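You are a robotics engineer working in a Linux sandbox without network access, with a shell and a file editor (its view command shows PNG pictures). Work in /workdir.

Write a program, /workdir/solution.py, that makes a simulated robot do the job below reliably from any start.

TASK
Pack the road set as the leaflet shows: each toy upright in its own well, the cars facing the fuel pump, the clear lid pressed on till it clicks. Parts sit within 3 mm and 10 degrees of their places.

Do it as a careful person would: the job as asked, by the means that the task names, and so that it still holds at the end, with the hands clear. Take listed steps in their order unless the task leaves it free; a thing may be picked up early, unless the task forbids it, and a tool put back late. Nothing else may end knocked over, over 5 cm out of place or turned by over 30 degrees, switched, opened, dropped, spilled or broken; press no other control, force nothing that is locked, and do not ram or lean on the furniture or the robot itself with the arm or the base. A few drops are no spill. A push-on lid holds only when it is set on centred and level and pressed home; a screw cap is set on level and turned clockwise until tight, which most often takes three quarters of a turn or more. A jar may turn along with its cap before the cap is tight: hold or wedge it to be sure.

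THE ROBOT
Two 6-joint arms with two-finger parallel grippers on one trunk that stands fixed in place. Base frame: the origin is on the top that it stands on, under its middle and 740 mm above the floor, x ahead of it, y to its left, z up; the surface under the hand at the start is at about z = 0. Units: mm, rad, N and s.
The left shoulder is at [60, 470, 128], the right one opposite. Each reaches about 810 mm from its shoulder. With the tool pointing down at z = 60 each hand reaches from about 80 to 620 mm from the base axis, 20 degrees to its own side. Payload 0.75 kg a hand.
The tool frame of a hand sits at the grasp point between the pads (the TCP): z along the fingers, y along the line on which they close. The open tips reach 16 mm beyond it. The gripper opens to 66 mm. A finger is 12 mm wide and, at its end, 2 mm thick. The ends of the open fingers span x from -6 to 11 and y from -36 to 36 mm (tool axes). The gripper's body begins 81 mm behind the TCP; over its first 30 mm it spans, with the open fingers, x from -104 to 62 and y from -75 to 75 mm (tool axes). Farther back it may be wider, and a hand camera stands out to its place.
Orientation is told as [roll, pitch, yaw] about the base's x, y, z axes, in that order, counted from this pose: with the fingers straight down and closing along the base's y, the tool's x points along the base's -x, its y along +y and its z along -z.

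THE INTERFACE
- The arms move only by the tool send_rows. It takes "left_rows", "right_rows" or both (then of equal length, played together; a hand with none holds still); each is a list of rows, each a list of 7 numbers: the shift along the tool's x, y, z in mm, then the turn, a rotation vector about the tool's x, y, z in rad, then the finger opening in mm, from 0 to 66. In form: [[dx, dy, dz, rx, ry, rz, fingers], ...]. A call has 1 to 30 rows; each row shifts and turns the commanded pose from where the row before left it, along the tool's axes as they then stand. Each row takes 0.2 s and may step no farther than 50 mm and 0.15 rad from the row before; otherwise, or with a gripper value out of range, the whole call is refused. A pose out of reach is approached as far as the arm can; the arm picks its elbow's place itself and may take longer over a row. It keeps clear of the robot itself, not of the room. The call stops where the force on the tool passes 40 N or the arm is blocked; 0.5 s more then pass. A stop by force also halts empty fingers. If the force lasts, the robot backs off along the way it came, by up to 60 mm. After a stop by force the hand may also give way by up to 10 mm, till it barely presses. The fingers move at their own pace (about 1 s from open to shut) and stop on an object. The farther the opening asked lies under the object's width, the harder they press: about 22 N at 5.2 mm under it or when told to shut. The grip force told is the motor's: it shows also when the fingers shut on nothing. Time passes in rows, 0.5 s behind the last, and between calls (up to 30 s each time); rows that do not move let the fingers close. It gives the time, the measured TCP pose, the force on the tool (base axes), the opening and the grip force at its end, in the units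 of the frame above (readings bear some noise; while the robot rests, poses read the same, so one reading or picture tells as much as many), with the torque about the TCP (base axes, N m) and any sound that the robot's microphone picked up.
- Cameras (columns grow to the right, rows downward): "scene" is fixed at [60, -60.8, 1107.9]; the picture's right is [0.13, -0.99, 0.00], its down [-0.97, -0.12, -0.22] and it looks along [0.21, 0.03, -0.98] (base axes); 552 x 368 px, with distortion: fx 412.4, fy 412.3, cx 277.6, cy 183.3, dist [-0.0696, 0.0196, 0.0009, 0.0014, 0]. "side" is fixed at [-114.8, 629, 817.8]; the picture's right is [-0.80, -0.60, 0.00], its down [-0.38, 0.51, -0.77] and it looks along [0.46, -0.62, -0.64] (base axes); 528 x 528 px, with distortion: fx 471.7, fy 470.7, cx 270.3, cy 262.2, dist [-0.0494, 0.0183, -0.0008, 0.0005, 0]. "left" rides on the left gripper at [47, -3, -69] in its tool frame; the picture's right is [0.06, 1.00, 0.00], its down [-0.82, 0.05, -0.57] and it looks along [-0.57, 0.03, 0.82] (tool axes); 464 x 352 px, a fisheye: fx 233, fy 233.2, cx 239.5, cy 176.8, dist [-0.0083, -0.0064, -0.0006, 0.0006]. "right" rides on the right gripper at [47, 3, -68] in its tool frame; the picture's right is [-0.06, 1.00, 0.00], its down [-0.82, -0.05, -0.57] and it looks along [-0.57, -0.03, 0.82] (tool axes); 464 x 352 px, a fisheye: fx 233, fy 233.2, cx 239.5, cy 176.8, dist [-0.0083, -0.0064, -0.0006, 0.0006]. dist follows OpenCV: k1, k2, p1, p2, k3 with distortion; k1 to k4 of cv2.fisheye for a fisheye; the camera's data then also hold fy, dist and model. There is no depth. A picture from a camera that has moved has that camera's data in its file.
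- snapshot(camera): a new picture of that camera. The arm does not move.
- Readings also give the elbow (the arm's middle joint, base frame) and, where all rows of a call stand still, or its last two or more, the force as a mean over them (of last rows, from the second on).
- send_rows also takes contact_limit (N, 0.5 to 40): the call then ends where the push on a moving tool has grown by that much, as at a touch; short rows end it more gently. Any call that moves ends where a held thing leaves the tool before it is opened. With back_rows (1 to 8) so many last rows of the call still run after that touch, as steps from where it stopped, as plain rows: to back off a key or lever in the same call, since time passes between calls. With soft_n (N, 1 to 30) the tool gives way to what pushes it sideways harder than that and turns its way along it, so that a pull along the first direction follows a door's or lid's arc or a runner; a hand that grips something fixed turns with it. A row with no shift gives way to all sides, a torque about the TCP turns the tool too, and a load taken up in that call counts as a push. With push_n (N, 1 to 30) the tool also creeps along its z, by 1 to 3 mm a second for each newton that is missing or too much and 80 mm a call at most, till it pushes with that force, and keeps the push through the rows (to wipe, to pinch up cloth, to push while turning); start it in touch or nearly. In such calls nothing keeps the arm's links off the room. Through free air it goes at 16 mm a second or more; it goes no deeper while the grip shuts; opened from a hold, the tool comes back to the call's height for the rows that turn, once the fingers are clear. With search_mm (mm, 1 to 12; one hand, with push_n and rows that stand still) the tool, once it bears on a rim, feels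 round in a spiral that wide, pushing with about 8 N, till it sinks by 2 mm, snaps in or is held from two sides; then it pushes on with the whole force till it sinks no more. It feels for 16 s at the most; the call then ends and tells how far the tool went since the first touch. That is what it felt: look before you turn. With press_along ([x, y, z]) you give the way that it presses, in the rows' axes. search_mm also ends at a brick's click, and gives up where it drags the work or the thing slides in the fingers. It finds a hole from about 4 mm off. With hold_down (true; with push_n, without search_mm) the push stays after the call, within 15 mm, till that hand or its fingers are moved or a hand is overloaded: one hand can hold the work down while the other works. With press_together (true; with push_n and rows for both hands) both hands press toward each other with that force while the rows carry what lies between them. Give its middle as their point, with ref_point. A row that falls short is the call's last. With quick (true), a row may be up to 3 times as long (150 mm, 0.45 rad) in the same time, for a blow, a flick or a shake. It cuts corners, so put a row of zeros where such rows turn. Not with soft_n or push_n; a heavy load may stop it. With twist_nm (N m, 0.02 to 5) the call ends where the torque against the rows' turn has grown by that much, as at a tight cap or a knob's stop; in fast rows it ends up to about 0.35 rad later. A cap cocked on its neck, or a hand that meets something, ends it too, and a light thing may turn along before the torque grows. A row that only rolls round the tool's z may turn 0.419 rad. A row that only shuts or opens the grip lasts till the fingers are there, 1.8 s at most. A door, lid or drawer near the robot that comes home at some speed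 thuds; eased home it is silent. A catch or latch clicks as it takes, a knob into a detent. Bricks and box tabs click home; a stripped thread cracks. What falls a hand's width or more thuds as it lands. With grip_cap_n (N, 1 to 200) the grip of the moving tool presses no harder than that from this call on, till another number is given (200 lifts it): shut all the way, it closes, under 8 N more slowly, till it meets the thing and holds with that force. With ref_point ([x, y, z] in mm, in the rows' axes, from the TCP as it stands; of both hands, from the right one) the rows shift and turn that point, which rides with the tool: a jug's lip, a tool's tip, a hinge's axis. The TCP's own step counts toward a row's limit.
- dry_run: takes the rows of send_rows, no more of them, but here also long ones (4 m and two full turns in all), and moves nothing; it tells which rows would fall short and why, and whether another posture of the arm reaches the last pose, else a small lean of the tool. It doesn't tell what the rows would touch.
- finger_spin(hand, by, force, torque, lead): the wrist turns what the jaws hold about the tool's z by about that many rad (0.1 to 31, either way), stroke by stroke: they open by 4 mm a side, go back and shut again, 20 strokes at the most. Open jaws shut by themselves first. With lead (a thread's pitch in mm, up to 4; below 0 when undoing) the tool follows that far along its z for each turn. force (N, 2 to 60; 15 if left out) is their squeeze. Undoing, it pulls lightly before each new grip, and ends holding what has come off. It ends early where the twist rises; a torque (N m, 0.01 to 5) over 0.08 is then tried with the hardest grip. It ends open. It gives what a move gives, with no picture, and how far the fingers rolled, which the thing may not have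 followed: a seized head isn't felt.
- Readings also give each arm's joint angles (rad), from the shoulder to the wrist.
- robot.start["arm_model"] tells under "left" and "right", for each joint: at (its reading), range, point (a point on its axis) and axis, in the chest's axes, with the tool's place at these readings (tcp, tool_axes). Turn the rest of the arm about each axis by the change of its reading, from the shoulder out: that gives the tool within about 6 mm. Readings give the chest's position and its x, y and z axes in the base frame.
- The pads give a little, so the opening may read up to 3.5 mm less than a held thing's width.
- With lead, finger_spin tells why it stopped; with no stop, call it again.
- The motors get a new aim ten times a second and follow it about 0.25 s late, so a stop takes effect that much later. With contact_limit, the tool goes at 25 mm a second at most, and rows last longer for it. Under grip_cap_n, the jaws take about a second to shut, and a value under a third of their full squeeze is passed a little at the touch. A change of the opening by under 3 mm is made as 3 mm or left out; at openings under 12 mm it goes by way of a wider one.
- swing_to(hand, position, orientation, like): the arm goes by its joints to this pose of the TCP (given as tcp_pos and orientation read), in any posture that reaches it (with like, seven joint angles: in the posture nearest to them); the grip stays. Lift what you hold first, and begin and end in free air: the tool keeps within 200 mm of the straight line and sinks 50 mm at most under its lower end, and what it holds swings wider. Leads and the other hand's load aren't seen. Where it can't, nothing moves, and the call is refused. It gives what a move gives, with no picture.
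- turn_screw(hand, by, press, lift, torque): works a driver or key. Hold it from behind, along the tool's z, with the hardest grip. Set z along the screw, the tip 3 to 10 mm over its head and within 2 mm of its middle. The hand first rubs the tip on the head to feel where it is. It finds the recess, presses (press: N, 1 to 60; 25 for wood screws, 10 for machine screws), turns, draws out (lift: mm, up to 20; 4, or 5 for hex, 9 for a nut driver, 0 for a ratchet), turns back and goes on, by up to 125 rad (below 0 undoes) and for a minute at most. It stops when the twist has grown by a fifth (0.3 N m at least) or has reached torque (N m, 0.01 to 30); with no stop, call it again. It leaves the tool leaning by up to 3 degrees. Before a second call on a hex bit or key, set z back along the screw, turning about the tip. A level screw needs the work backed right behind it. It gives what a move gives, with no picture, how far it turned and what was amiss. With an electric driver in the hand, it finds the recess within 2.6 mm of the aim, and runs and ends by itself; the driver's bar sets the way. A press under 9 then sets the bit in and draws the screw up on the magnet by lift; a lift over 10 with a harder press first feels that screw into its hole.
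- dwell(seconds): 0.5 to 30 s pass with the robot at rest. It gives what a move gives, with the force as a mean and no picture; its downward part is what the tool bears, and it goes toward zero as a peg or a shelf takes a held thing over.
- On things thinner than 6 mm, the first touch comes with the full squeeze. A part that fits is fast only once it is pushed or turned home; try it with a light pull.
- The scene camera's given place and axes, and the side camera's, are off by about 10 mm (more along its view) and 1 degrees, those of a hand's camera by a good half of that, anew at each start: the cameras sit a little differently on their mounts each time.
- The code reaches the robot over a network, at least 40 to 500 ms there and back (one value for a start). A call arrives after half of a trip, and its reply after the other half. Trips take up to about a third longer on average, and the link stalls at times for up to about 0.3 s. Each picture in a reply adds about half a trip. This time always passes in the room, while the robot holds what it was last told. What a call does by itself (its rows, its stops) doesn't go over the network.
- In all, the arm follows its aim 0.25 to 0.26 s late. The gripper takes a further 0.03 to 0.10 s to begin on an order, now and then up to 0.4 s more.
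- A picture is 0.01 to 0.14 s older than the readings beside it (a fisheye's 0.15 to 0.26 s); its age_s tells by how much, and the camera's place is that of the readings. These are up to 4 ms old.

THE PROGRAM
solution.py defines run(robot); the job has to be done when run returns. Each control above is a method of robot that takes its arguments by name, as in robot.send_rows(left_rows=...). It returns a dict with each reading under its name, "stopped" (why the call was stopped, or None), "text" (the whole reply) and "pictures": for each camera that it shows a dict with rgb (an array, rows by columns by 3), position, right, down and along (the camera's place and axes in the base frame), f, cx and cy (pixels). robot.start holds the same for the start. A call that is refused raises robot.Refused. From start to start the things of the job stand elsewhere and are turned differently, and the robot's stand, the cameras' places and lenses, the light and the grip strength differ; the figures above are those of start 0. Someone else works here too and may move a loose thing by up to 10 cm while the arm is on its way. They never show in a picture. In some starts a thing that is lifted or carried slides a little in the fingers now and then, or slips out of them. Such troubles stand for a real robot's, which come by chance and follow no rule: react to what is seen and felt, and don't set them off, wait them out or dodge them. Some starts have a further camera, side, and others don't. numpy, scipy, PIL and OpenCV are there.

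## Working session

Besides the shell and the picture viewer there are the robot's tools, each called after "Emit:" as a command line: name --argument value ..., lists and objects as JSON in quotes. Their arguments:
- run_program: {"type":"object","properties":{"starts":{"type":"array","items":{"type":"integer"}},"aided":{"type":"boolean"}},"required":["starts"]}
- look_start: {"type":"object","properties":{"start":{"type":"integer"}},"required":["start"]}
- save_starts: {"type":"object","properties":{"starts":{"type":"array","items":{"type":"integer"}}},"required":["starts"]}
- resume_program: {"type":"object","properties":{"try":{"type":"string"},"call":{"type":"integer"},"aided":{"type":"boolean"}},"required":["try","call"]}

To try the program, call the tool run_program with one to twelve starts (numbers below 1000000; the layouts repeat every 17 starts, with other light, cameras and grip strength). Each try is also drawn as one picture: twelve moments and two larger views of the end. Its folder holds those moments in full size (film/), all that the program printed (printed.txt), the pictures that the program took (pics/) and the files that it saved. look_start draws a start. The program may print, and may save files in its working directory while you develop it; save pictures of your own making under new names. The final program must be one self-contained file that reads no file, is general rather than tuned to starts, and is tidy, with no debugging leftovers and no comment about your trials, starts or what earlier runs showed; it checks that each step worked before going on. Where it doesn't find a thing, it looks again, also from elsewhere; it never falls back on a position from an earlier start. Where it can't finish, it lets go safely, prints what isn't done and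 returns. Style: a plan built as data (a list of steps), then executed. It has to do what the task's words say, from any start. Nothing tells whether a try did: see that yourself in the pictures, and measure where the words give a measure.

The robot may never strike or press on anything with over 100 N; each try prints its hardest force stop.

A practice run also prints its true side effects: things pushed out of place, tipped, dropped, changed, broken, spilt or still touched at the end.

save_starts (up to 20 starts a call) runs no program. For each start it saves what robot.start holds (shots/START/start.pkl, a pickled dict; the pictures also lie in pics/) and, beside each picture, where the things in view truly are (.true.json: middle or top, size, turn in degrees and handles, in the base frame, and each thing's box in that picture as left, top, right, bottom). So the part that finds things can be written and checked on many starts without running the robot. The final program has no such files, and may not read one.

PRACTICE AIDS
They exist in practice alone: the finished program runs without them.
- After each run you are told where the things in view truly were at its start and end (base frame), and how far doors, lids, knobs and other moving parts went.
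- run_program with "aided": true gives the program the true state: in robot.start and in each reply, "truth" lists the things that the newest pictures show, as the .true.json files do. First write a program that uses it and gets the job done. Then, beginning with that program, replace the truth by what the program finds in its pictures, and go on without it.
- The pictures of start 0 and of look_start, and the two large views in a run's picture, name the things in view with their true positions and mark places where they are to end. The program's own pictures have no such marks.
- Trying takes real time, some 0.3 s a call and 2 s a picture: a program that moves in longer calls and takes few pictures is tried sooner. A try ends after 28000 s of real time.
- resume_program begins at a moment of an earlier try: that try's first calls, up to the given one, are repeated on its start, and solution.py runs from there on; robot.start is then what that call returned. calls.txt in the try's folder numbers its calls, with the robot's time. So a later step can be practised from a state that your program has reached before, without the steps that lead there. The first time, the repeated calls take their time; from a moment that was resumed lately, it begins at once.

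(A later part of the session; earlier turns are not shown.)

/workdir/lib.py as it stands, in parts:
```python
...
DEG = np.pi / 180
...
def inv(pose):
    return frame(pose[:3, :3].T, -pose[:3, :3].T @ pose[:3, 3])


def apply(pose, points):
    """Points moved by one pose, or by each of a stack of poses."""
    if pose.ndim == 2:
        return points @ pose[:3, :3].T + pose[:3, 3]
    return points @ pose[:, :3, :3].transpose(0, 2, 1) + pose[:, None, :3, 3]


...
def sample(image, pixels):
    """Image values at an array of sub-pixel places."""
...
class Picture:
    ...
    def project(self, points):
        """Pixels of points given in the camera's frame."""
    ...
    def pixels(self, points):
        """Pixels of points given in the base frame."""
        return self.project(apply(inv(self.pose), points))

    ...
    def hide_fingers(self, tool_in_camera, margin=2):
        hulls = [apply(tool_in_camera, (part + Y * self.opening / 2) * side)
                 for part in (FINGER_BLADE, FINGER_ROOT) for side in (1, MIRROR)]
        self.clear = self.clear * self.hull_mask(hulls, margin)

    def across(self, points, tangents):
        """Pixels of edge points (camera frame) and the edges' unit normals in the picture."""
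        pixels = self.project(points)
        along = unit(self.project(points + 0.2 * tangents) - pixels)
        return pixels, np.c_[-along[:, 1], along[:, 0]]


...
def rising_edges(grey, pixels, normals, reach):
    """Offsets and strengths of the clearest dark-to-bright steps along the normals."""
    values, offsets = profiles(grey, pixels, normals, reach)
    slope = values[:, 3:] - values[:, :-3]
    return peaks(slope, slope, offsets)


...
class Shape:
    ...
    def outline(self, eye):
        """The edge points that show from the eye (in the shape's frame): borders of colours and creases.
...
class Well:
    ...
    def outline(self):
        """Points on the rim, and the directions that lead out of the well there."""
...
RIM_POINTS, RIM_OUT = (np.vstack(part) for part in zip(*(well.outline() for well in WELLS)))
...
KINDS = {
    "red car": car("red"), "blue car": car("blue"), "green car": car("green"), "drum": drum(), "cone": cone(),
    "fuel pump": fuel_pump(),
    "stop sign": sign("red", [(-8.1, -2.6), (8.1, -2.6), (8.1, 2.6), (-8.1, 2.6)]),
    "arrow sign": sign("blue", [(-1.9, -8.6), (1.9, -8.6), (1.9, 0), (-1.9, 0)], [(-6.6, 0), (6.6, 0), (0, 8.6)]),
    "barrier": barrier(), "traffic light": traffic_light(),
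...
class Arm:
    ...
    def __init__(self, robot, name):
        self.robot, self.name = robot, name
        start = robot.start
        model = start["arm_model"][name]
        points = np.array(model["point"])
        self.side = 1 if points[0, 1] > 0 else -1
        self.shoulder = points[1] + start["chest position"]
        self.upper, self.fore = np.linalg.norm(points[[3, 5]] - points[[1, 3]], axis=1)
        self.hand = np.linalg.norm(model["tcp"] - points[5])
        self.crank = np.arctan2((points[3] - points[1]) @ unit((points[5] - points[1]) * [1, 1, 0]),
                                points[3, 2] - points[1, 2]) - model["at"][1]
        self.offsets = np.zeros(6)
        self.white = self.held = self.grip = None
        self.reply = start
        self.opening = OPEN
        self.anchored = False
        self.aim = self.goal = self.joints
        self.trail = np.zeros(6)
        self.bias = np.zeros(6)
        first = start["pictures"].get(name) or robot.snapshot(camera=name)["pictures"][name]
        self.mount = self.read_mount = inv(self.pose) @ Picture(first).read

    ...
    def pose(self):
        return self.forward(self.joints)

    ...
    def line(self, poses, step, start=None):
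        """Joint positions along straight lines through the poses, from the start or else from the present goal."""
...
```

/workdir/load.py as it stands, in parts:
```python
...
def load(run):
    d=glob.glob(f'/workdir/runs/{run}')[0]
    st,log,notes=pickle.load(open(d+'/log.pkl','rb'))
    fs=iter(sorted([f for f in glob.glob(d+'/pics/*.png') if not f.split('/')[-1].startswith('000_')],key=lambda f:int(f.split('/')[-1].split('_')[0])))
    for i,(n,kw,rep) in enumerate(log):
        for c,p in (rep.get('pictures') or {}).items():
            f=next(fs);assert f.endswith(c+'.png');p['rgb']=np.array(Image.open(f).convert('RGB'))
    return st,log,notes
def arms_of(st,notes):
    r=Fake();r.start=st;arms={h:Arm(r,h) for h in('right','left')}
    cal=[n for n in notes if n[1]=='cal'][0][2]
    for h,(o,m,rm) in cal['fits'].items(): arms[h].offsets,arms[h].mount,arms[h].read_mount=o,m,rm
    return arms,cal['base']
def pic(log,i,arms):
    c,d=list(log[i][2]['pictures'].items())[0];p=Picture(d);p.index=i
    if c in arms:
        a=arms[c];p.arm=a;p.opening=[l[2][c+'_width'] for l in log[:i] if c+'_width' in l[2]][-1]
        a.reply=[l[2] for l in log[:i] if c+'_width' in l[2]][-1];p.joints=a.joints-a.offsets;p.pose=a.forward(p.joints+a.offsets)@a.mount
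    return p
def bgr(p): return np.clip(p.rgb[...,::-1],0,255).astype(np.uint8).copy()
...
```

Emit:
run_program --starts '[2,5,20]' --aided true

```text
start 2: the program ran to its end; ended at 1163 s after 564 calls; force stops 0; side effects: none; picture: runs/009_start2/film.png
truly, at the start (base frame, mm): road set base middle [354.0, 20.0, 20.0], turned -90.0 degrees; traffic cone middle [485.0, 36.0, 31.0], turned -22.0 degrees; traffic cone middle [481.0, -321.0, 31.0], turned -172.0 degrees; traffic cone middle [377.0, -325.0, 31.0], turned 8.0 degrees; traffic cone middle [348.0, -428.0, 31.0], turned 79.0 degrees; stop sign middle [378.0, -200.0, 37.0], turned -120.0 degrees; arrow sign middle [490.0, -372.0, 37.0], turned -16.0 degrees; road barrier middle [484.0, -102.0, 28.0], turned -120.0 degrees; toy drum middle [493.0, -263.0, 28.0], turned -1.0 degrees; road barrier middle [350.0, -375.0, 28.0], turned -3.0 degrees; toy drum middle [425.0, -383.0, 28.0], turned 99.0 degrees; traffic light middle [343.0, -281.0, 39.0], turned -180.0 degrees; little red car middle [207.0, -332.0, 24.0], turned 4.0 degrees; little blue car middle [216.0, -96.0, 24.0], turned -170.0 degrees; little green car middle [110.0, 54.0, 15.0], turned 90.0 degrees; fuel pump middle [226.0, -222.0, 37.0], turned 87.0 degrees
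truly, at the end (base frame, mm): road set base middle [353.0, 18.0, 20.0], turned -90.0 degrees; traffic cone middle [408.0, 128.0, 35.0], turned -1.0 degrees; traffic cone middle [407.0, -91.0, 35.0], turned 0.0 degrees; traffic cone middle [407.0, -47.0, 35.0], turned 180.0 degrees; traffic cone middle [407.0, 85.0, 35.0], turned 90.0 degrees; stop sign middle [407.0, 40.0, 41.0], turned 90.0 degrees; arrow sign middle [407.0, -4.0, 41.0], turned 90.0 degrees; road barrier middle [353.0, 116.0, 32.0], turned -91.0 degrees; toy drum middle [352.0, -26.0, 32.0], turned -13.0 degrees; road barrier middle [353.0, -79.0, 32.0], turned 90.0 degrees; toy drum middle [353.0, 62.0, 32.0], turned 61.0 degrees; traffic light middle [352.0, 18.0, 43.0], turned 0.0 degrees; little red car middle [300.0, 116.0, 28.0], turned -91.0 degrees; little blue car middle [300.0, 45.0, 28.0], turned -91.0 degrees; little green car middle [299.0, -28.0, 28.0], turned -91.0 degrees; fuel pump middle [138.0, -83.0, 28.0], turned 60.0 degrees
pack toy 1 of the leaflet's step 2: the stop sign does not show in the fingers
pack toy 2 of the leaflet's step 5: the base is not where it was
pack toy 3 of the leaflet's step 5: the base is not where it was
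pack toy 3 of the leaflet's step 5: the base is not where it was
pack toy 4 of the leaflet's step 5: the base is not where it was
pack toy 4 of the leaflet's step 5: the base is not where it was
pack toy 4 of the leaflet's step 5: the base is not where it was
pack toy 4 of the leaflet's step 5: the base is not where it was
pack toy 4 of the leaflet's step 5: the base is not where it was
pack toy 4 of the leaflet's step 5: the base is not where it was
Not done: pack toy 4 of the leaflet's step 5

start 5: the program ran to its end; ended at 1118 s after 469 calls; force stops 0; side effects: none; picture: runs/009_start5/film.png
truly, at the start (base frame, mm): road set base middle [354.0, 20.0, 20.0], turned -90.0 degrees; traffic cone middle [486.0, -67.0, 31.0], turned 19.0 degrees; traffic cone middle [454.0, -248.0, 31.0], turned -93.0 degrees; traffic cone middle [454.0, -316.0, 31.0], turned -84.0 degrees; traffic cone middle [467.0, -422.0, 31.0], turned 69.0 degrees; stop sign middle [347.0, -159.0, 37.0], turned 43.0 degrees; arrow sign middle [359.0, -347.0, 37.0], turned -81.0 degrees; road barrier middle [482.0, 25.0, 28.0], turned -91.0 degrees; toy drum middle [379.0, -294.0, 28.0], turned -118.0 degrees; road barrier middle [462.0, -364.0, 28.0], turned 173.0 degrees; toy drum middle [390.0, -414.0, 28.0], turned 49.0 degrees; traffic light middle [335.0, -391.0, 39.0], turned 128.0 degrees; little red car middle [106.0, -215.0, 15.0], turned 90.0 degrees; little blue car middle [189.0, -422.0, 24.0], turned -122.0 degrees; little green car middle [91.0, 62.0, 15.0], turned 129.0 degrees; fuel pump middle [185.0, -270.0, 37.0], turned -31.0 degrees
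truly, at the end (base frame, mm): road set base middle [354.0, 20.0, 20.0], turned -90.0 degrees; traffic cone middle [408.0, 131.0, 35.0], turned 90.0 degrees; traffic cone middle [476.0, -189.0, 31.0], turned -89.0 degrees; traffic cone middle [454.0, -316.0, 31.0], turned -84.0 degrees; traffic cone middle [408.0, 86.0, 35.0], turned 91.0 degrees; stop sign middle [409.0, 43.0, 41.0], turned -90.0 degrees; arrow sign middle [409.0, -1.0, 41.0], turned 90.0 degrees; road barrier middle [354.0, 118.0, 32.0], turned -90.0 degrees; toy drum middle [354.0, 64.0, 32.0], turned 18.0 degrees; road barrier middle [354.0, -77.0, 32.0], turned 90.0 degrees; toy drum middle [355.0, -24.0, 32.0], turned 115.0 degrees; traffic light middle [354.0, 21.0, 43.0], turned 90.0 degrees; little red car middle [300.0, 119.0, 28.0], turned -90.0 degrees; little blue car middle [299.0, 46.0, 28.0], turned -90.0 degrees; little green car middle [300.0, -27.0, 28.0], turned -90.0 degrees; fuel pump middle [300.0, -89.0, 41.0], turned 90.0 degrees
pack toy 3 of the leaflet's step 1: the fingers missed the cone
pack toy 3 of the leaflet's step 1: the fingers missed the cone
pack toy 3 of the leaflet's step 1: the fingers missed the cone
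pack toy 3 of the leaflet's step 1: the fingers missed the cone
pack toy 3 of the leaflet's step 1: the fingers missed the cone
pack toy 3 of the leaflet's step 1: the fingers missed the cone
Not done: pack toy 3 of the leaflet's step 1
pack toy 4 of the leaflet's step 1: the fingers missed the cone
pack toy 4 of the leaflet's step 1: the fingers missed the cone
pack toy 4 of the leaflet's step 1: the fingers missed the cone
pack toy 4 of the leaflet's step 1: the fingers missed the cone
pack toy 4 of the leaflet's step 1: the fingers missed the cone
pack toy 4 of the leaflet's step 1: the fingers missed the cone
Not done: pack toy 4 of the leaflet's step 1

start 20: the program ran to its end; ended at 1354 s after 650 calls; force stops 0; side effects: none; picture: runs/009_start20/film.png
truly, at the start (base frame, mm): road set base middle [354.0, 20.0, 20.0], turned -90.0 degrees; traffic cone middle [473.0, -164.0, 31.0], turned -140.0 degrees; traffic cone middle [454.0, -248.0, 31.0], turned -93.0 degrees; traffic cone middle [420.0, -425.0, 31.0], turned 152.0 degrees; traffic cone middle [387.0, -358.0, 31.0], turned 16.0 degrees; stop sign middle [394.0, -166.0, 37.0], turned -57.0 degrees; arrow sign middle [413.0, -286.0, 37.0], turned -12.0 degrees; road barrier middle [459.0, -209.0, 28.0], turned -179.0 degrees; toy drum middle [532.0, -248.0, 13.0], turned -90.0 degrees; road barrier middle [304.0, -295.0, 28.0], turned -84.0 degrees; toy drum middle [494.0, -454.0, 13.0], turned 0.0 degrees; traffic light middle [496.0, -325.0, 39.0], turned 129.0 degrees; little red car middle [209.0, -113.0, 24.0], turned -37.0 degrees; little blue car middle [122.0, -44.0, 15.0], turned -154.0 degrees; little green car middle [205.0, -34.0, 24.0], turned 159.0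 degrees; fuel pump middle [127.0, -186.0, 11.0], turned 13.0 degrees
truly, at the end (base frame, mm): road set base middle [353.0, 19.0, 20.0], turned -90.0 degrees; traffic cone middle [408.0, -90.0, 35.0], turned -90.0 degrees; traffic cone middle [407.0, -46.0, 35.0], turned -90.0 degrees; traffic cone middle [408.0, 130.0, 35.0], turned -90.0 degrees; traffic cone middle [408.0, 86.0, 35.0], turned 1.0 degrees; stop sign middle [418.0, -412.0, 16.0], turned -13.0 degrees; arrow sign middle [408.0, -2.0, 41.0], turned 90.0 degrees; road barrier middle [354.0, -79.0, 32.0], turned -90.0 degrees; toy drum middle [353.0, -26.0, 32.0], turned -101.0 degrees; road barrier middle [354.0, 117.0, 32.0], turned 89.0 degrees; toy drum middle [354.0, 62.0, 32.0], turned 33.0 degrees; traffic light middle [353.0, 20.0, 43.0], turned -91.0 degrees; little red car middle [299.0, 118.0, 28.0], turned -90.0 degrees; little blue car middle [299.0, 46.0, 28.0], turned -90.0 degrees; little green car middle [300.0, -27.0, 28.0], turned -90.0 degrees; fuel pump middle [139.0, -77.0, 28.0], turned 89.0 degrees
pack toy 1 of the leaflet's step 1: the cone does not show in the fingers
pack toy 3 of the leaflet's step 1: the right arm was stopped: stopped in row 6 (right hand): the held thing left the tool; the commanded pose is now the measured one
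pack toy 1 of the leaflet's step 2: the stop sign would not go into its well
pack toy 1 of the leaflet's step 2: the fingers missed the stop sign
pack toy 1 of the leaflet's step 2: the fingers missed the stop sign
pack toy 1 of the leaflet's step 2: the fingers missed the stop sign
pack toy 1 of the leaflet's step 2: the fingers missed the stop sign
pack toy 1 of the leaflet's step 2: the fingers missed the stop sign
Not done: pack toy 1 of the leaflet's step 2
pack toy 1 of the leaflet's step 4: the drum would not go into its well
pack toy 4 of the leaflet's step 5: the base is not where it was
pack toy 4 of the leaflet's step 5: the base is not where it was
pack toy 4 of the leaflet's step 5: the base is not where it was
pack toy 4 of the leaflet's step 5: the base is not where it was
pack toy 4 of the leaflet's step 5: the base is not where it was
pack toy 4 of the leaflet's step 5: the base is not where it was
Not done: pack toy 4 of the leaflet's step 5
```

```bash
cd /workdir && cat > su.py <<'E'
from lib import *
import pickle,sys,glob
np.set_printoptions(suppress=True,linewidth=250,formatter={'float':lambda x:f'{x:.1f}'})
def d6(v): return '['+' '.join(f'{x:.1f}' for x in v[:3])+'|'+' '.join(f'{x/DEG:.0f}' for x in v[3:])+']'
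for run in sorted(glob.glob('runs/'+sys.argv[1])):
    st,log,notes=pickle.load(open(run+'/log.pkl','rb'));print('\n'+run,end='');m=''
    for i,tag,d in notes:
        if tag=='plan': print(f"\n{i} {d['name'][:7]} {d['arm'][0]} ro{-np.arcsin(d['tool'][2,0])/DEG:.0f}{'' if d['well'] else ' STAGE'}",end='')
        elif tag=='held': m='/'.join(f'{x:.2f}' for x in d['merits'])
        elif tag=='seat': print(f" {d6(d['off'])}",end='')
        elif tag=='released': print(' IN',end='')
        elif tag=='track' and d['packed'] and d['views']==1 and i!=last: print(f" m{d['merit']:.2f}",end='');last=i
        elif tag=='trouble': print(f"\n   {i} !! {d['text'][:70]}",end='')
        if tag=='cal': last=0
print()
E
python3 su.py '009_*'
```

```text
runs/009_start2
65 cone l ro-15 [0.8 -0.3 4.0|-0 -0 0] IN m0.60
82 cone r ro-30 [0.6 -0.9 1.4|-0 0 0] IN m0.44
99 cone r ro-0 [1.0 -0.2 1.5|-0 -2 0] IN m0.70
116 cone r ro-15 [0.8 0.8 5.0|2 -2 0] IN m0.71
133 stop si r ro-22
   145 !! the stop sign does not show in the fingers m0.72
159 stop si r ro-22 [0.3 -1.0 2.7|-0 0 -0] IN m0.61
176 arrow s r ro-22 [0.9 -0.9 1.6|0 -0 0] IN m0.72
194 barrier r ro-30 [0.8 -0.6 3.0|-0 -0 0] IN m0.67
211 traffic r ro-8 [1.2 -0.8 3.7|0 -1 0] IN m0.43
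228 barrier r ro-0 [-0.2 -0.9 2.5|-0 -0 0] IN m0.69
245 drum r ro-15 [1.9 0.2 3.2|0 -3 0] IN m0.65
262 drum r ro-0 [0.8 -1.0 5.0|0 0 -0] IN m0.57
279 red car r ro-22 [1.3 0.1 -0.1|0 -1 1] IN m0.68
295 blue ca r ro-8
   307 !! the base is not where it was
322 blue ca r ro-8 [-0.8 -0.4 3.0|-0 0 0] IN m0.70
339 green c l ro-0
   350 !! the base is not where it was
365 green c r ro-0
   376 !! the base is not where it was m0.84
391 green c r ro-0 [-1.0 -0.6 1.3|0 -0 0] IN m0.83
407 fuel pu r ro-0
   420 !! the base is not where it was
434 fuel pu r ro-0
   447 !! the base is not where it was m0.59
461 fuel pu r ro-0
   474 !! the base is not where it was m0.63
488 fuel pu r ro-0
   501 !! the base is not where it was
515 fuel pu r ro-0
   525 !! the base is not where it was m0.59
539 fuel pu r ro-0
   549 !! the base is not where it was
runs/009_start20
65 cone r ro37
   79 !! the cone does not show in the fingers
91 cone l ro-38 [2.9 2.4 9.3|0 -1 -0] [0.4 2.1 5.2|1 -1 -0] IN m0.58
116 cone r ro-30 [0.3 0.4 4.7|0 -0 0] IN m0.50
134 cone r ro-0
   140 !! the right arm was stopped: stopped in row 6 (right hand): the held thi
148 cone r ro-0 [1.6 5.8 12.3|0 0 -1] [0.5 -0.7 2.6|0 -2 0] IN m0.67
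171 cone r ro-0 [-0.5 -1.2 3.1|-2 0 -0] IN m0.53
188 stop si r ro-22 [19.5 -1.0 7.6|-0 -25 -0] [-1.0 1.8 10.1|0 -0 -0] [0.8 1.6 9.9|-0 -1 -0]
   216 !! the stop sign would not go into its well
230 stop si r ro-22
   236 !! the fingers missed the stop sign
245 stop si r ro-22
   250 !! the fingers missed the stop sign
259 stop si r ro-22
   264 !! the fingers missed the stop sign
270 stop si r ro-22
   275 !! the fingers missed the stop sign
284 stop si r ro-22
   289 !! the fingers missed the stop sign
295 arrow s r ro-8 [-0.0 -0.3 3.5|-0 -0 -0] IN m0.72
313 barrier r ro-30 [0.8 -0.6 2.5|0 -0 -0] IN m0.77
332 traffic r ro-30 [1.0 -0.3 3.5|-0 -0 -0] IN m0.73
351 barrier r ro-0 [-0.6 0.8 3.3|-0 1 -0] IN m0.81
368 drum r ro-38 [-2.0 4.1 10.9|1 1 -0] [-2.4 3.6 10.6|0 1 -0] [0.6 0.5 7.2|0 1 -0]
   396 !! the drum would not go into its well m0.58
411 drum r ro-15 [-0.4 -1.2 6.6|-0 2 0] IN m0.68
428 drum r ro-45 [-0.4 0.8 5.5|0 0 -1] IN m0.65
444 red car l ro-15 [-0.1 0.2 0.2|0 -1 0] IN m0.85
463 blue ca l ro-0 [1.1 -0.5 0.4|-0 -1 -0] IN m0.77
480 green c r ro-0 [0.2 -0.3 4.1|-1 -0 -0] IN m0.87
497 fuel pu r ro-45
   507 !! the base is not where it was
522 fuel pu r ro-0
   535 !! the base is not where it was
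549 fuel pu r ro-0
   559 !! the base is not where it was
573 fuel pu r ro-0
   586 !! the base is not where it was m0.63
600 fuel pu r ro-0
   611 !! the base is not where it was
625 fuel pu r ro-0
   635 !! the base is not where it was
runs/009_start5
65 cone l ro-38 [-0.4 1.5 4.0|2 -0 0] IN m0.62
82 cone r ro-30 [-0.2 0.4 2.0|0 2 -0] IN m0.53
100 cone r ro-0
   105 !! the fingers missed the cone
114 cone r ro-0
   119 !! the fingers missed the cone
126 cone r ro-0
   131 !! the fingers missed the cone
141 cone r ro-0
   146 !! the fingers missed the cone
155 cone r ro-0
   160 !! the fingers missed the cone
170 cone r ro-0
   175 !! the fingers missed the cone
184 cone r ro-0
   189 !! the fingers missed the cone
198 cone r ro-0
   203 !! the fingers missed the cone
212 cone r ro-0
   217 !! the fingers missed the cone
226 cone r ro-0
   231 !! the fingers missed the cone
240 cone r ro-0
   245 !! the fingers missed the cone
254 cone r ro-0
   259 !! the fingers missed the cone
266 stop si r ro-22 [-0.4 0.8 2.4|-0 -0 -0] IN m0.64
282 arrow s r ro-15 [-1.2 0.4 3.7|-0 0 0] IN m0.65
300 barrier l ro-22 [-0.7 0.7 4.8|0 0 0] IN m0.78
318 traffic r ro-8 [-0.3 1.0 3.1|-0 0 -0] IN m0.40
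336 barrier r ro-8 [-0.7 0.6 1.1|-0 -0 -0] IN m0.66
354 drum r ro-15 [0.2 0.5 3.9|0 -0 -0] IN m0.87
371 drum r ro-0 [1.1 1.0 4.8|0 -1 -0] IN m0.57
387 red car r ro-22 [-0.6 -0.1 -0.3|-0 0 0] IN m0.77
403 blue ca r ro-15 STAGE
416 blue ca l ro-0 [0.4 -0.7 1.6|-0 -1 -0] IN m0.74
434 green c l ro-15 [0.1 -0.2 2.7|-0 1 -0] IN m0.75
450 fuel pu r ro-0 [0.1 1.0 3.1|0 -1 0] IN m0.76
```

```bash
cd /workdir && python3 rl.py 009_start5 99 132 | cut -c1-170; python3 rl.py 009_start20 65 80 | cut -c1-200; python3 rl.py 009_start20 134 160 | cut -c1-200;  python3 rl.py 009_start20 188 252 | cut -c1-200; python3 rl.py 009_start2 133 146 | cut -c1-200
```

```text
99 released {'name': 'cone', 'attempt': 0} base n231 0.99 [0.3 0.1 -1.1 | -0.0 -0.1 -0.0]
 100 track cone m0.53 [-0.4 -0.2 -0.0 | 0.0 0.0 -7.6]
100 PLAN cone right c3.7 well=True w15 ro-0 at[409.5 -54.3 51.6]
 102 track cone m-0.18 [10.2 -10.6 0.0 | -0.1 -0.1 -16.3] at[-1.4 -0.3 0.9 | -0.0 0.1 -0.0] grip 0.0
105 trouble {'text': 'the fingers missed the cone'}
 114 track drum m0.56 [-0.4 -0.0 0.5 | 0.3 0.1 -1.1]
 114 track cone m-0.23 [27.8 -0.8 0.0 | -0.0 0.0 15.1]
 114 track cone m0.67 [-0.2 -0.2 0.8 | 0.1 -0.0 0.7]
 114 track stop sign m0.80 [-0.4 0.4 -0.1 | 0.9 0.1 -1.0]
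 114 track arrow sign m0.65 [-1.3 0.7 -0.0 | 0.0 0.1 -0.9]
 114 track barrier m0.84 [-0.0 -0.0 0.7 | 0.3 -0.2 -0.4]
114 stock {'missing': []}
114 PLAN cone right c3.7 well=True w15 ro-0 at[409.5 -54.3 51.6]
 116 track cone m-0.22 [12.0 -13.9 -0.0 | -0.0 0.0 -22.8] at[-0.6 -0.7 1.4 | -0.1 0.1 0.2] grip 0.0
119 trouble {'text': 'the fingers missed the cone'} base n248 1.00 [-0.1 1.1 0.3 | -0.0 0.0 -0.1]
 126 track drum m0.55 [0.2 -0.5 -0.0 | -0.1 -0.2 1.2]
 126 track drum m0.51 [-0.4 0.1 -0.0 | 0.0 0.0 6.4]
 126 track cone m-0.25 [-12.0 13.3 0.0 | -0.1 -0.0 -24.5]
 126 track cone m0.74 [0.3 0.1 -0.0 | 0.2 0.1 -1.0]
 126 track stop sign m0.80 [0.5 0.4 -0.0 | 0.1 -0.0 0.1]
 126 track arrow sign m0.67 [0.8 -0.9 0.5 | 0.1 0.4 0.1]
 126 track barrier m0.85 [-0.2 0.2 -0.1 | 0.4 0.1 0.6]
 126 track traffic light m0.75 [-0.1 0.1 0.5 | -0.3 0.4 -1.4]
126 stock {'missing': []}
126 PLAN cone right c3.7 well=True w15 ro-0 at[410.5 -54.3 51.6]
 128 track cone m-0.24 [0.5 -0.8 -0.0 | 0.0 0.0 1.8] at[-0.1 0.0 1.6 | 0.3 -0.2 0.3] grip 0.0
131 trouble {'text': 'the fingers missed the cone'}
 base n436 1.00 [-0.7 -0.4 -0.5 | -0.1 0.1 0.1]
65 stock {'missing': []}
65 survey [] 0.55
65 PLAN cone right c6.7 well=True w15 ro37 at[396.8 125.2 50.8]
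 68 track cone m0.58 [-0.0 0.6 -0.0 | -0.4 0.5 -1.3] at[1.3 0.8 -0.4 | 0.3 0.2 0.1] grip 12.9 base n132 0.96 [-0.1 -0.5 -0.2 | -0.1 -0.0 -0.0]
 77 held m0.50/0.44 [-0.1 -0.1 -0.5 | 0.7 1.5 -0.3] HOV[-5.2 1.7 1.7 | -1.8 0.1 0.2] tilt[-12.1 12.1] lag[2.4 4.8 1.8 | -0.3 0.2 -0.3]
   down F[-3.7, -4.7, 0.4] lag[-0.1 -1.3 0.2] base n156 0.94 [-0.1 0.3 0.3 | -0.0 -0.1 -0.0]
 79 held m0.10/0.09 [-0.3 0.2 0.1 | 0.2 0.2 -0.2]
79 trouble {'text': 'the cone does not show in the fingers'}
 base n289 0.96 [-0.4 0.5 0.3 | -0.0 0.0 -0.1]
 134 track cone m0.50 [-0.4 0.4 0.0 | -0.1 0.0 -0.0]
134 PLAN cone right c3.7 well=True w15 ro-0 at[400.3 -49.1 51.6]
 136 track cone m0.74 [-0.7 -0.6 -0.1 | -0.0 0.0 0.0] at[-2.4 0.6 -0.1 | -0.0 0.0 -0.1] grip 12.9
140 trouble {'text': 'the right arm was stopped: stopped in row 6 (right hand): the held thing left the tool; the commanded pose is now the measured one'} base n265 1.00 [1.8 -0.6 -0.9 | -0.0 -0.0 -0.
 148 track drum m0.60 [-0.1 0.2 0.3 | 0.0 0.1 0.0]
 148 track cone m0.69 [-0.6 -0.1 0.2 | -0.2 0.2 3.8]
 148 track stop sign m0.71 [0.2 0.1 0.4 | -0.3 -0.5 1.9]
 148 track arrow sign m0.70 [0.2 -0.2 0.7 | -0.4 0.1 1.5]
 148 track barrier m1.01 [0.7 -0.2 0.3 | -0.1 0.0 0.6]
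 148 track barrier m0.88 [0.0 0.4 0.5 | 0.3 -0.1 -0.2]
 148 track traffic light m0.57 [-0.3 0.1 0.4 | -0.0 0.2 1.7]
148 stock {'missing': []}
148 PLAN cone right c3.7 well=True w15 ro-0 at[399.6 -51.0 51.6]
 150 track cone m0.75 [-0.8 0.1 -0.1 | -0.1 -0.2 -0.2] at[-0.4 -1.0 0.5 | 0.0 0.1 0.3] grip 12.9 base n280 0.93 [-1.3 0.2 -0.6 | -0.1 -0.0 0.2]
 158 held m0.68 [0.1 0.0 0.2 | -0.0 1.5 -0.2] HOV[-2.4 -4.3 2.5 | 0.1 1.5 0.3] tilt[-12.1 12.1] lag[2.2 -2.8 1.9 | 0.1 -0.1 -0.3]
   down F[-3.0, -5.1, 6.8] lag[5.6 -1.5 8.8] base n216 0.97 [-0.2 0.1 -0.5 | -0.0 -0.1 -0.0]
 160 held m0.60 [-0.1 -0.1 -0.1 | 0.1 -0.3 -0.0] OFF[1.6 5.8 12.3 | 0.4 0.2 -0.5]
 base n209 1.00 [-0.2 0.5 -0.4 | -0.0 0.0 -0.1]
 188 track cone m0.53 [-0.9 -0.6 -0.1 | -0.5 0.1 -2.3]
188 PLAN stop sign right c4.6 well=True w7 ro-22 at[400.1 33.1 64.2]
 190 track stop sign m0.66 [-1.6 -0.1 0.0 | 0.4 0.4 -0.8] at[-0.4 -1.2 0.9 | 0.2 -0.1 0.2] grip 5.0 base n229 0.91 [-0.0 -0.8 -0.8 | -0.0 -0.1 0.1]
 199 held m0.32/0.03 [-1.1 -0.1 -0.7 | 0.3 -0.3 0.1] HOV[1.8 0.5 3.9 | -0.4 -0.1 -0.3] tilt[0.0 16.5] lag[-2.0 0.1 0.3 | 0.1 0.1 0.2]
   down F[-3.2, -3.3, -0.3] lag[-0.4 -0.5 -0.3] base n216 0.99 [0.1 0.3 -0.3 | -0.1 0.0 -0.0]
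 201 held m0.21/0.26 [-5.7 -0.1 -5.0 | 0.3 -24.7 0.2] OFF[19.5 -1.0 7.6 | -0.3 -25.2 -0.1] base n206 0.80 [-0.1 -0.2 -0.2 | -0.1 -0.0 -0.1]
 206 held m0.28/0.27 [0.1 -0.1 -0.1 | -0.1 -0.9 -0.2] HOV[0.4 -0.8 4.4 | 0.0 -1.0 0.4] tilt[11.7 -11.7] lag[0.9 -1.6 0.6 | 0.4 -0.1 -0.1]
   down F[0.8, 1.0, 5.5] lag[1.4 0.9 6.8] base n228 0.86 [-0.0 -0.3 0.0 | 0.0 0.1 0.1]
 208 held m0.45/0.16 [0.2 -0.0 0.1 | -0.0 -0.5 -0.1] OFF[-1.0 1.8 10.1 | 0.2 -0.4 -0.3] base n192 1.00 [0.1 0.3 -0.3 | -0.0 0.0 0.0]
 213 held m0.46/0.32 [-0.0 0.0 -0.0 | -0.0 -0.5 -0.1] HOV[0.8 0.2 3.3 | 0.2 -0.6 0.0] tilt[-11.7 -11.7] lag[-0.4 1.2 0.8 | -0.1 -0.1 -0.1]
   down F[2.7, 1.8, 2.0] lag[0.9 0.4 6.6] base n226 0.86 [-0.1 -0.6 0.0 | -0.0 0.1 0.1]
 215 held m0.43/0.38 [-0.3 0.0 -0.6 | 0.1 -1.6 0.0] OFF[0.8 1.6 9.9 | -0.0 -1.1 -0.4]
216 trouble {'text': 'the stop sign would not go into its well'}
 220 held m0.36/0.25 [-0.2 -0.0 -0.1 | -0.0 0.1 -0.0] base n362 0.99 [0.6 0.9 -0.4 | -0.0 -0.0 -0.1]
 230 track green car m0.70 [0.3 0.5 2.2 | -0.8 0.6 0.5]
 230 track cone m0.51 [-0.2 1.9 0.5 | 0.3 0.1 7.8]
 230 track cone m0.48 [0.3 0.8 0.7 | -0.1 0.2 16.3]
 230 track cone m0.46 [-0.8 2.1 0.2 | 0.4 0.0 -1.6]
 230 track cone m0.34 [-1.5 0.9 0.2 | 0.2 0.2 -0.3]
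230 stock {'missing': []}
230 PLAN stop sign right c4.6 well=True w7 ro-22 at[399.7 32.8 64.2]
 233 track stop sign m0.04 [18.3 13.5 -0.0 | 0.1 -0.0 17.9] at[-1.3 0.2 -1.4 | -0.1 0.1 -0.4] grip 0.0
236 trouble {'text': 'the fingers missed the stop sign'}
 245 track drum m0.82 [0.0 0.4 0.0 | -0.7 0.2 0.0]
 245 track drum m0.71 [0.3 0.0 0.6 | 0.8 0.1 -0.0]
 245 track stop sign m0.05 [4.1 24.7 0.1 | 0.4 -0.1 6.4]
 245 track arrow sign m0.83 [-0.5 0.5 -0.1 | 0.1 0.1 -0.7]
 245 track barrier m0.86 [0.4 1.0 -1.2 | 0.2 0.1 0.5]
 245 track traffic light m0.69 [-0.2 0.7 -0.3 | 0.1 -0.0 -2.3]
245 stock {'missing': []}
245 PLAN stop sign right c4.6 well=True w7 ro-22 at[399.7 32.8 64.2]
 247 track stop sign m0.14 [18.4 17.4 0.0 | 0.1 0.0 -12.6] at[-0.2 -0.1 0.7 | -0.1 0.2 0.0] grip 0.0
250 trouble {'text': 'the fingers missed the stop sign'}
 base n172 1.00 [-0.1 -0.3 0.6 | 0.1 -0.0 0.0]
 133 track cone m0.71 [0.2 0.9 -0.0 | 0.1 -0.2 1.9]
133 PLAN stop sign right c4.7 well=True w7 ro-22 at[409.6 33.1 64.2]
 135 track stop sign m0.65 [0.1 -0.1 -0.1 | -0.1 -0.1 -0.1] at[0.7 0.2 0.4 | 0.2 -0.3 0.1] grip 4.9 base n248 0.93 [0.2 -0.2 0.3 | 0.0 -0.1 -0.1]
 143 held m0.24/0.14 [0.4 -0.2 0.5 | 0.4 1.4 0.2] HOV[0.3 0.4 2.5 | -0.5 1.1 -0.2] tilt[11.7 11.7] lag[-2.3 -0.1 -0.2 | -0.0 -0.4 0.3]
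   down F[-2.4, -5.1, 0.7] lag[-1.0 0.3 -0.8] base n230 0.98 [0.1 -0.4 0.8 | -0.0 -0.1 -0.0]
 145 held m0.17/0.14 [0.0 -0.1 0.1 | -0.1 0.0 -0.1]
145 trouble {'text': 'the stop sign does not show in the fingers'}
```

```bash
cd /workdir && cat > h2.py <<'E'
from load import *
import sys
# raw pictures (upscaled) at log indices with all known overlays: h2.py RUN i j k ...
st,log,notes=load(sys.argv[1]);arms,base=arms_of(st,notes);ims=[];S=1.4
for want in map(int,sys.argv[2:]):
    k=max(i for i in range(want) if log[i][0]=='snapshot')
    p=pic(log,k,arms);im=cv2.resize(bgr(p),None,fx=S,fy=S,interpolation=cv2.INTER_CUBIC)
    def dots(P,c):
        for x,y in (p.pixels(P)+.5)*S-.5:
            if abs(x)<2e3 and abs(y)<2e3: cv2.circle(im,(int(x*16),int(y*16)),9,c,-1,cv2.LINE_AA,4)
    for i,t,d in notes:
        if i==k+1 and t in('held','track'):
            kind=KINDS[d['name']];dots(apply(d['pose'],kind.outline(apply(inv(d['pose']),p.pose[:3,3]))[0]),(0,255,0))
        if i==k+1 and t=='base': dots(apply(d['pose'],RIM_POINTS),(255,0,255))
    cv2.putText(im,str(k+1),(4,18),0,0.6,(0,0,255),2);ims.append(im[30:-30,70:-70])
n=3 if len(ims)!=4 else 2
while len(ims)%n: ims.append(ims[0]*0)
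cv2.imwrite('v/h.png',np.vstack([np.hstack(ims[i:i+n]) for i in range(0,len(ims),n)]))
E
python3 h2.py 009_start5 103 117 && cp v/h.png v/h_a.png;  python3 h2.py 009_start20 79 200 204 234 507 535
```

```text
(no output)
```

View /workdir/v/h_a.png

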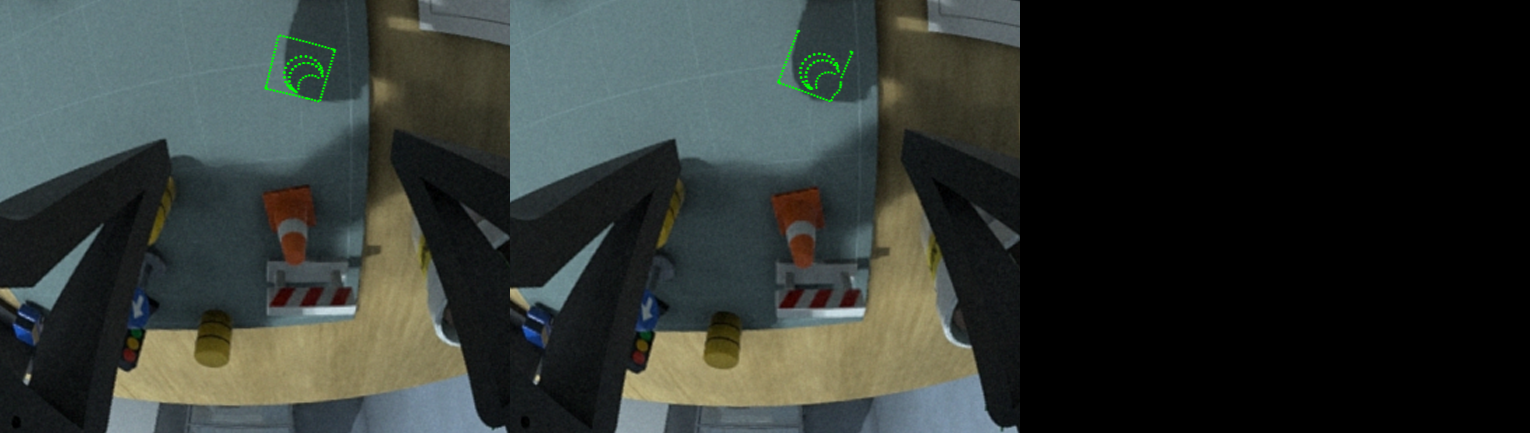

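View /workdir/v/h.png

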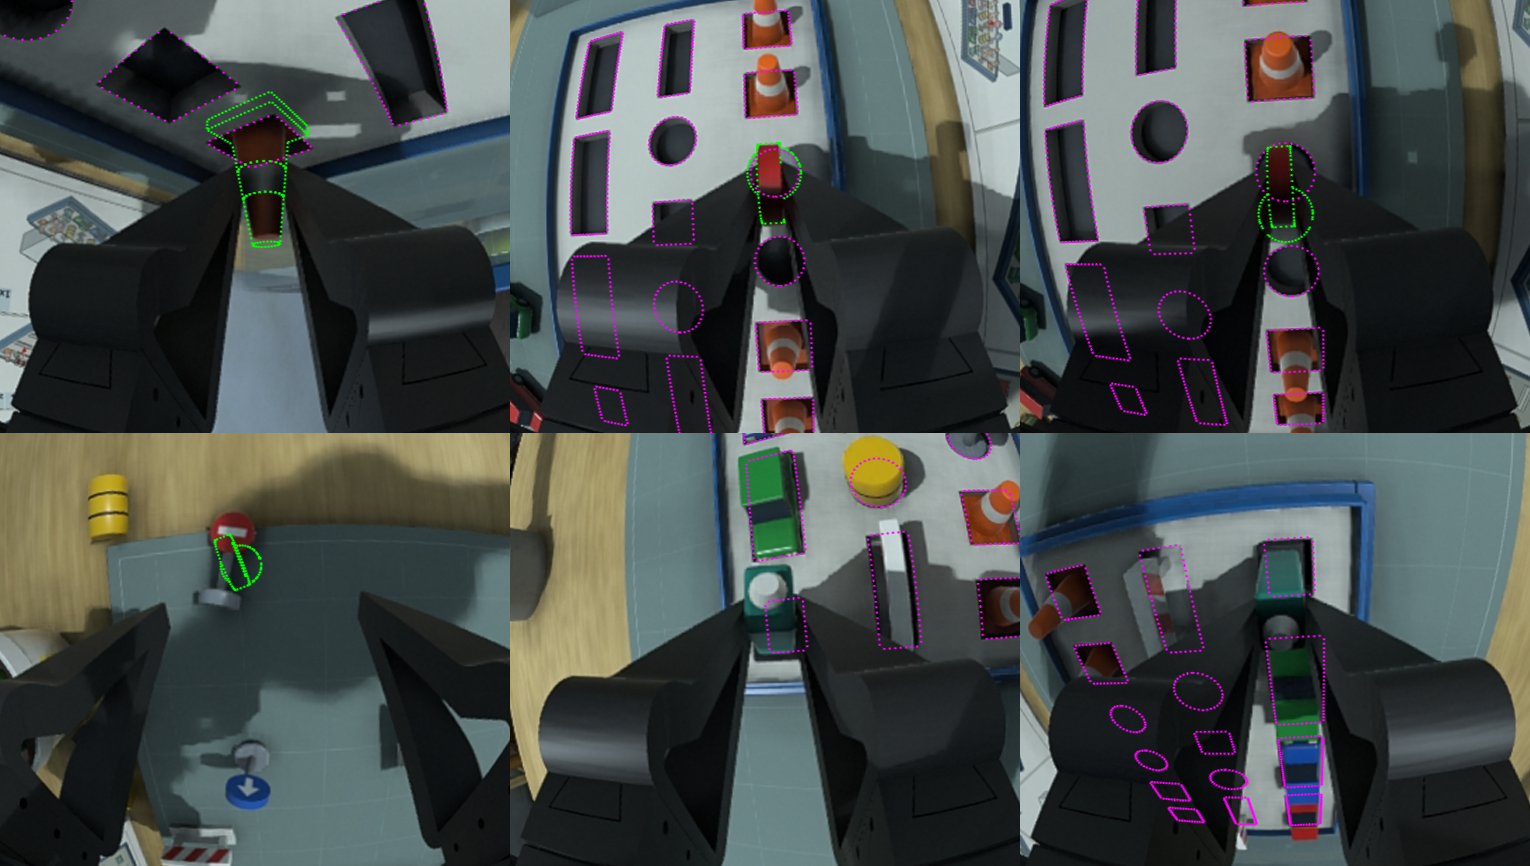

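```bash
cd /workdir && cat > w1.py <<'E'
from load import *
# cross-sections of the base wall: accumulate colour profiles for hypothesised edge (offset, height) by multi-view voting
rows={}
for run in ['009_start5','009_start2','009_start20']:
    st,log,notes=load(run);arms,base=arms_of(st,notes)
    for i,t,d in notes:
        if t=='base' and d['count']>150 and d['share']>.95 and log[i-1][0]=='snapshot' and i>70 and not any(n[0]==i and n[1]=='stock' for n in notes):
            p=pic(log,i-1,arms)
            if p.arm is None: continue
            p.hide_fingers(inv(p.arm.mount));B=d['pose'];g=cv2.GaussianBlur(p.rgb,(0,0),0.6)
            gx,gy=cv2.Sobel(g,-1,1,0),cv2.Sobel(g,-1,0,1);G=np.sqrt((gx**2+gy**2).sum(2))
            for name,n,half,oth in(('x',X,145,90),('x',-X,145,90),('y',Y,90,145),('y',-Y,90,145)):
                tt=np.cross(Z,n);o=np.arange(-16,5,0.2);z=np.arange(-20,10,0.2);s=np.arange(-oth+15,oth-14,6.)
                P=(half+o)[None,:,None,None]*n+z[:,None,None,None]*Z+s[None,None,:,None]*tt
                W=apply(B,P);c=W[75,50];eye=p.pose[:3,3]
                ok=(sample(p.clear,p.pixels(c))>.99)&(np.linalg.norm(c-eye,axis=1)<190)
                if ok.sum()<3: continue
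                val=sample(G,p.pixels(W[:,:,ok])).mean(2)
                e=apply(inv(B),eye);ang=np.arctan2(e@n-half+7,e[2])
                rows.setdefault(name,[]).append((ang,val/ (val.max()+1)))
out=[]
for name in 'xy':
    A=np.array([a for a,_ in rows[name]]);V=np.array([v for _,v in rows[name]]);print(name,len(A),np.percentile(A/DEG,[0,25,50,75,100]))
    bins=np.floor(A/DEG/12);M=np.mean([V[bins==b].mean(0) for b in set(bins)],0)
    im=cv2.applyColorMap((M/M.max()*255).astype(np.uint8)[::-1],cv2.COLORMAP_JET);im=cv2.resize(im,None,fx=5,fy=5,interpolation=cv2.INTER_CUBIC)
    for o in range(-16,5,2): cv2.line(im,((o+16)*25+2,0),((o+16)*25+2,750),(255,255,255),1);cv2.putText(im,str(o),((o+16)*25+4,12),0,.4,(255,255,255))
    for z in range(-20,10,2): y=747-(z+20)*25;cv2.line(im,(0,y),(600,y),(255,255,255),1);cv2.putText(im,str(z),(2,y-2),0,.4,(255,255,255))
    out.append(im)
cv2.imwrite('v/w.png',np.hstack(out))
E
OMP_NUM_THREADS=1 python3 w1.py
```

```text
x 23 [-51.69 -38.43 -24.16 -13.24  -6.28]
y 50 [-54.55 -27.67 -13.02  -9.9   13.32]
```

View /workdir/v/w.png

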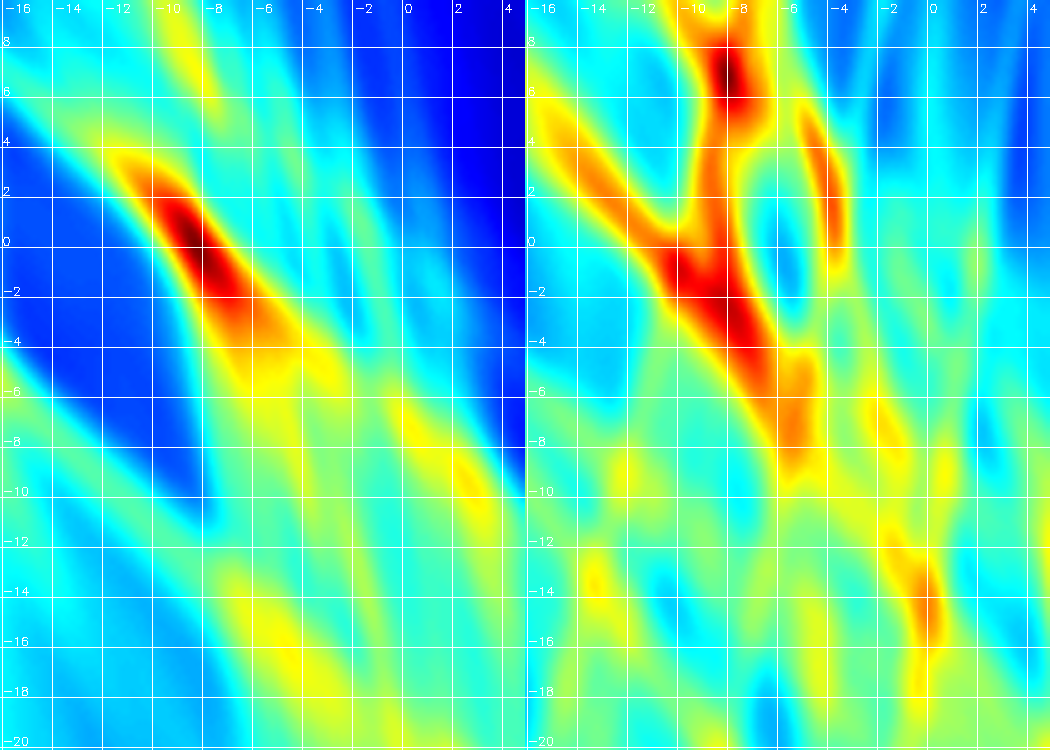

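```bash
cd /workdir && cat > w2.py <<'E'
from load import *
res=[]
for run in ['009_start5','009_start2','009_start20']:
    st,log,notes=load(run);arms,base=arms_of(st,notes)
    for i,t,d in notes:
        if t=='base' and d['count']>150 and d['share']>.95 and log[i-1][0]=='snapshot' and i>70 and not any(n[0]==i and n[1]=='stock' for n in notes):
            p=pic(log,i-1,arms)
            if p.arm is None: continue
            p.hide_fingers(inv(p.arm.mount));B=d['pose'];warm=100*p.rgb[...,0]/(p.rgb[...,2]+10);e=apply(inv(B),p.pose[:3,3])
            for k,(n,half,oth) in enumerate(((X,145,90),(-X,145,90),(Y,90,145),(-Y,90,145))):
                tt=np.cross(Z,n);s=np.arange(-oth+12,oth-11,4.);ang=np.arctan2(e@n-half+8,e[2])
                P=(half-8.2)*n+s[:,None]*tt+Z*5.6*(ang>0);seen=inv(p.pose)@B
                px,nn=p.across(apply(seen,P),np.tile(np.cross(Z,-n),(len(P),1))@seen[:3,:3].T)
                ok=(sample(p.clear,px)>.99)
                if ok.sum()<6: continue
                off,stg=rising_edges(warm,px[ok],nn[ok],4)
                sc=((p.project(apply(seen,P[ok]-n))-px[ok])*nn[ok]).sum(1)
                res.append((k,ang/DEG,np.median(off/sc),np.median(abs(off/sc-np.median(off/sc))),np.median(stg),np.median(sc)))
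res=np.array(res)
for ks in((0,1),(2,),(3,)):
  for lo,hi in((-90,-60),(-60,-40),(-40,-20),(-20,0),(0,20),(20,90)):
    m=np.isin(res[:,0],ks)&(res[:,1]>lo)&(res[:,1]<=hi)
    if m.any(): print(ks,lo,hi,m.sum(),np.median(res[m,2:],0),res[m,2].std().round(2))
E
OMP_NUM_THREADS=1 python3 w2.py
```

```text
(0, 1) -90 -60 1 [-1.42  0.2  42.18  0.3 ] 0.0
(0, 1) -60 -40 27 [-1.01  0.23 35.16  0.66] 0.78
(0, 1) -40 -20 24 [-0.56  0.1  32.51  0.93] 0.34
(0, 1) -20 0 9 [-0.56  0.12 23.41  1.36] 0.25
(2,) -60 -40 1 [-0.88  1.28 36.78  0.83] 0.0
(2,) -40 -20 12 [-0.38  0.15 21.72  1.16] 0.33
(2,) -20 0 28 [-0.69  0.16 22.9   1.41] 0.37
(2,) 0 20 4 [-0.19  0.09 30.84  1.58] 0.15
(3,) -90 -60 1 [-1.49  0.38 34.31  0.52] 0.0
(3,) -60 -40 20 [-0.12  0.19 25.95  0.8 ] 0.32
(3,) -40 -20 22 [-0.15  0.21 24.11  0.97] 0.45
(3,) -20 0 2 [ 0.4   0.28 20.57  1.21] 0.43
```

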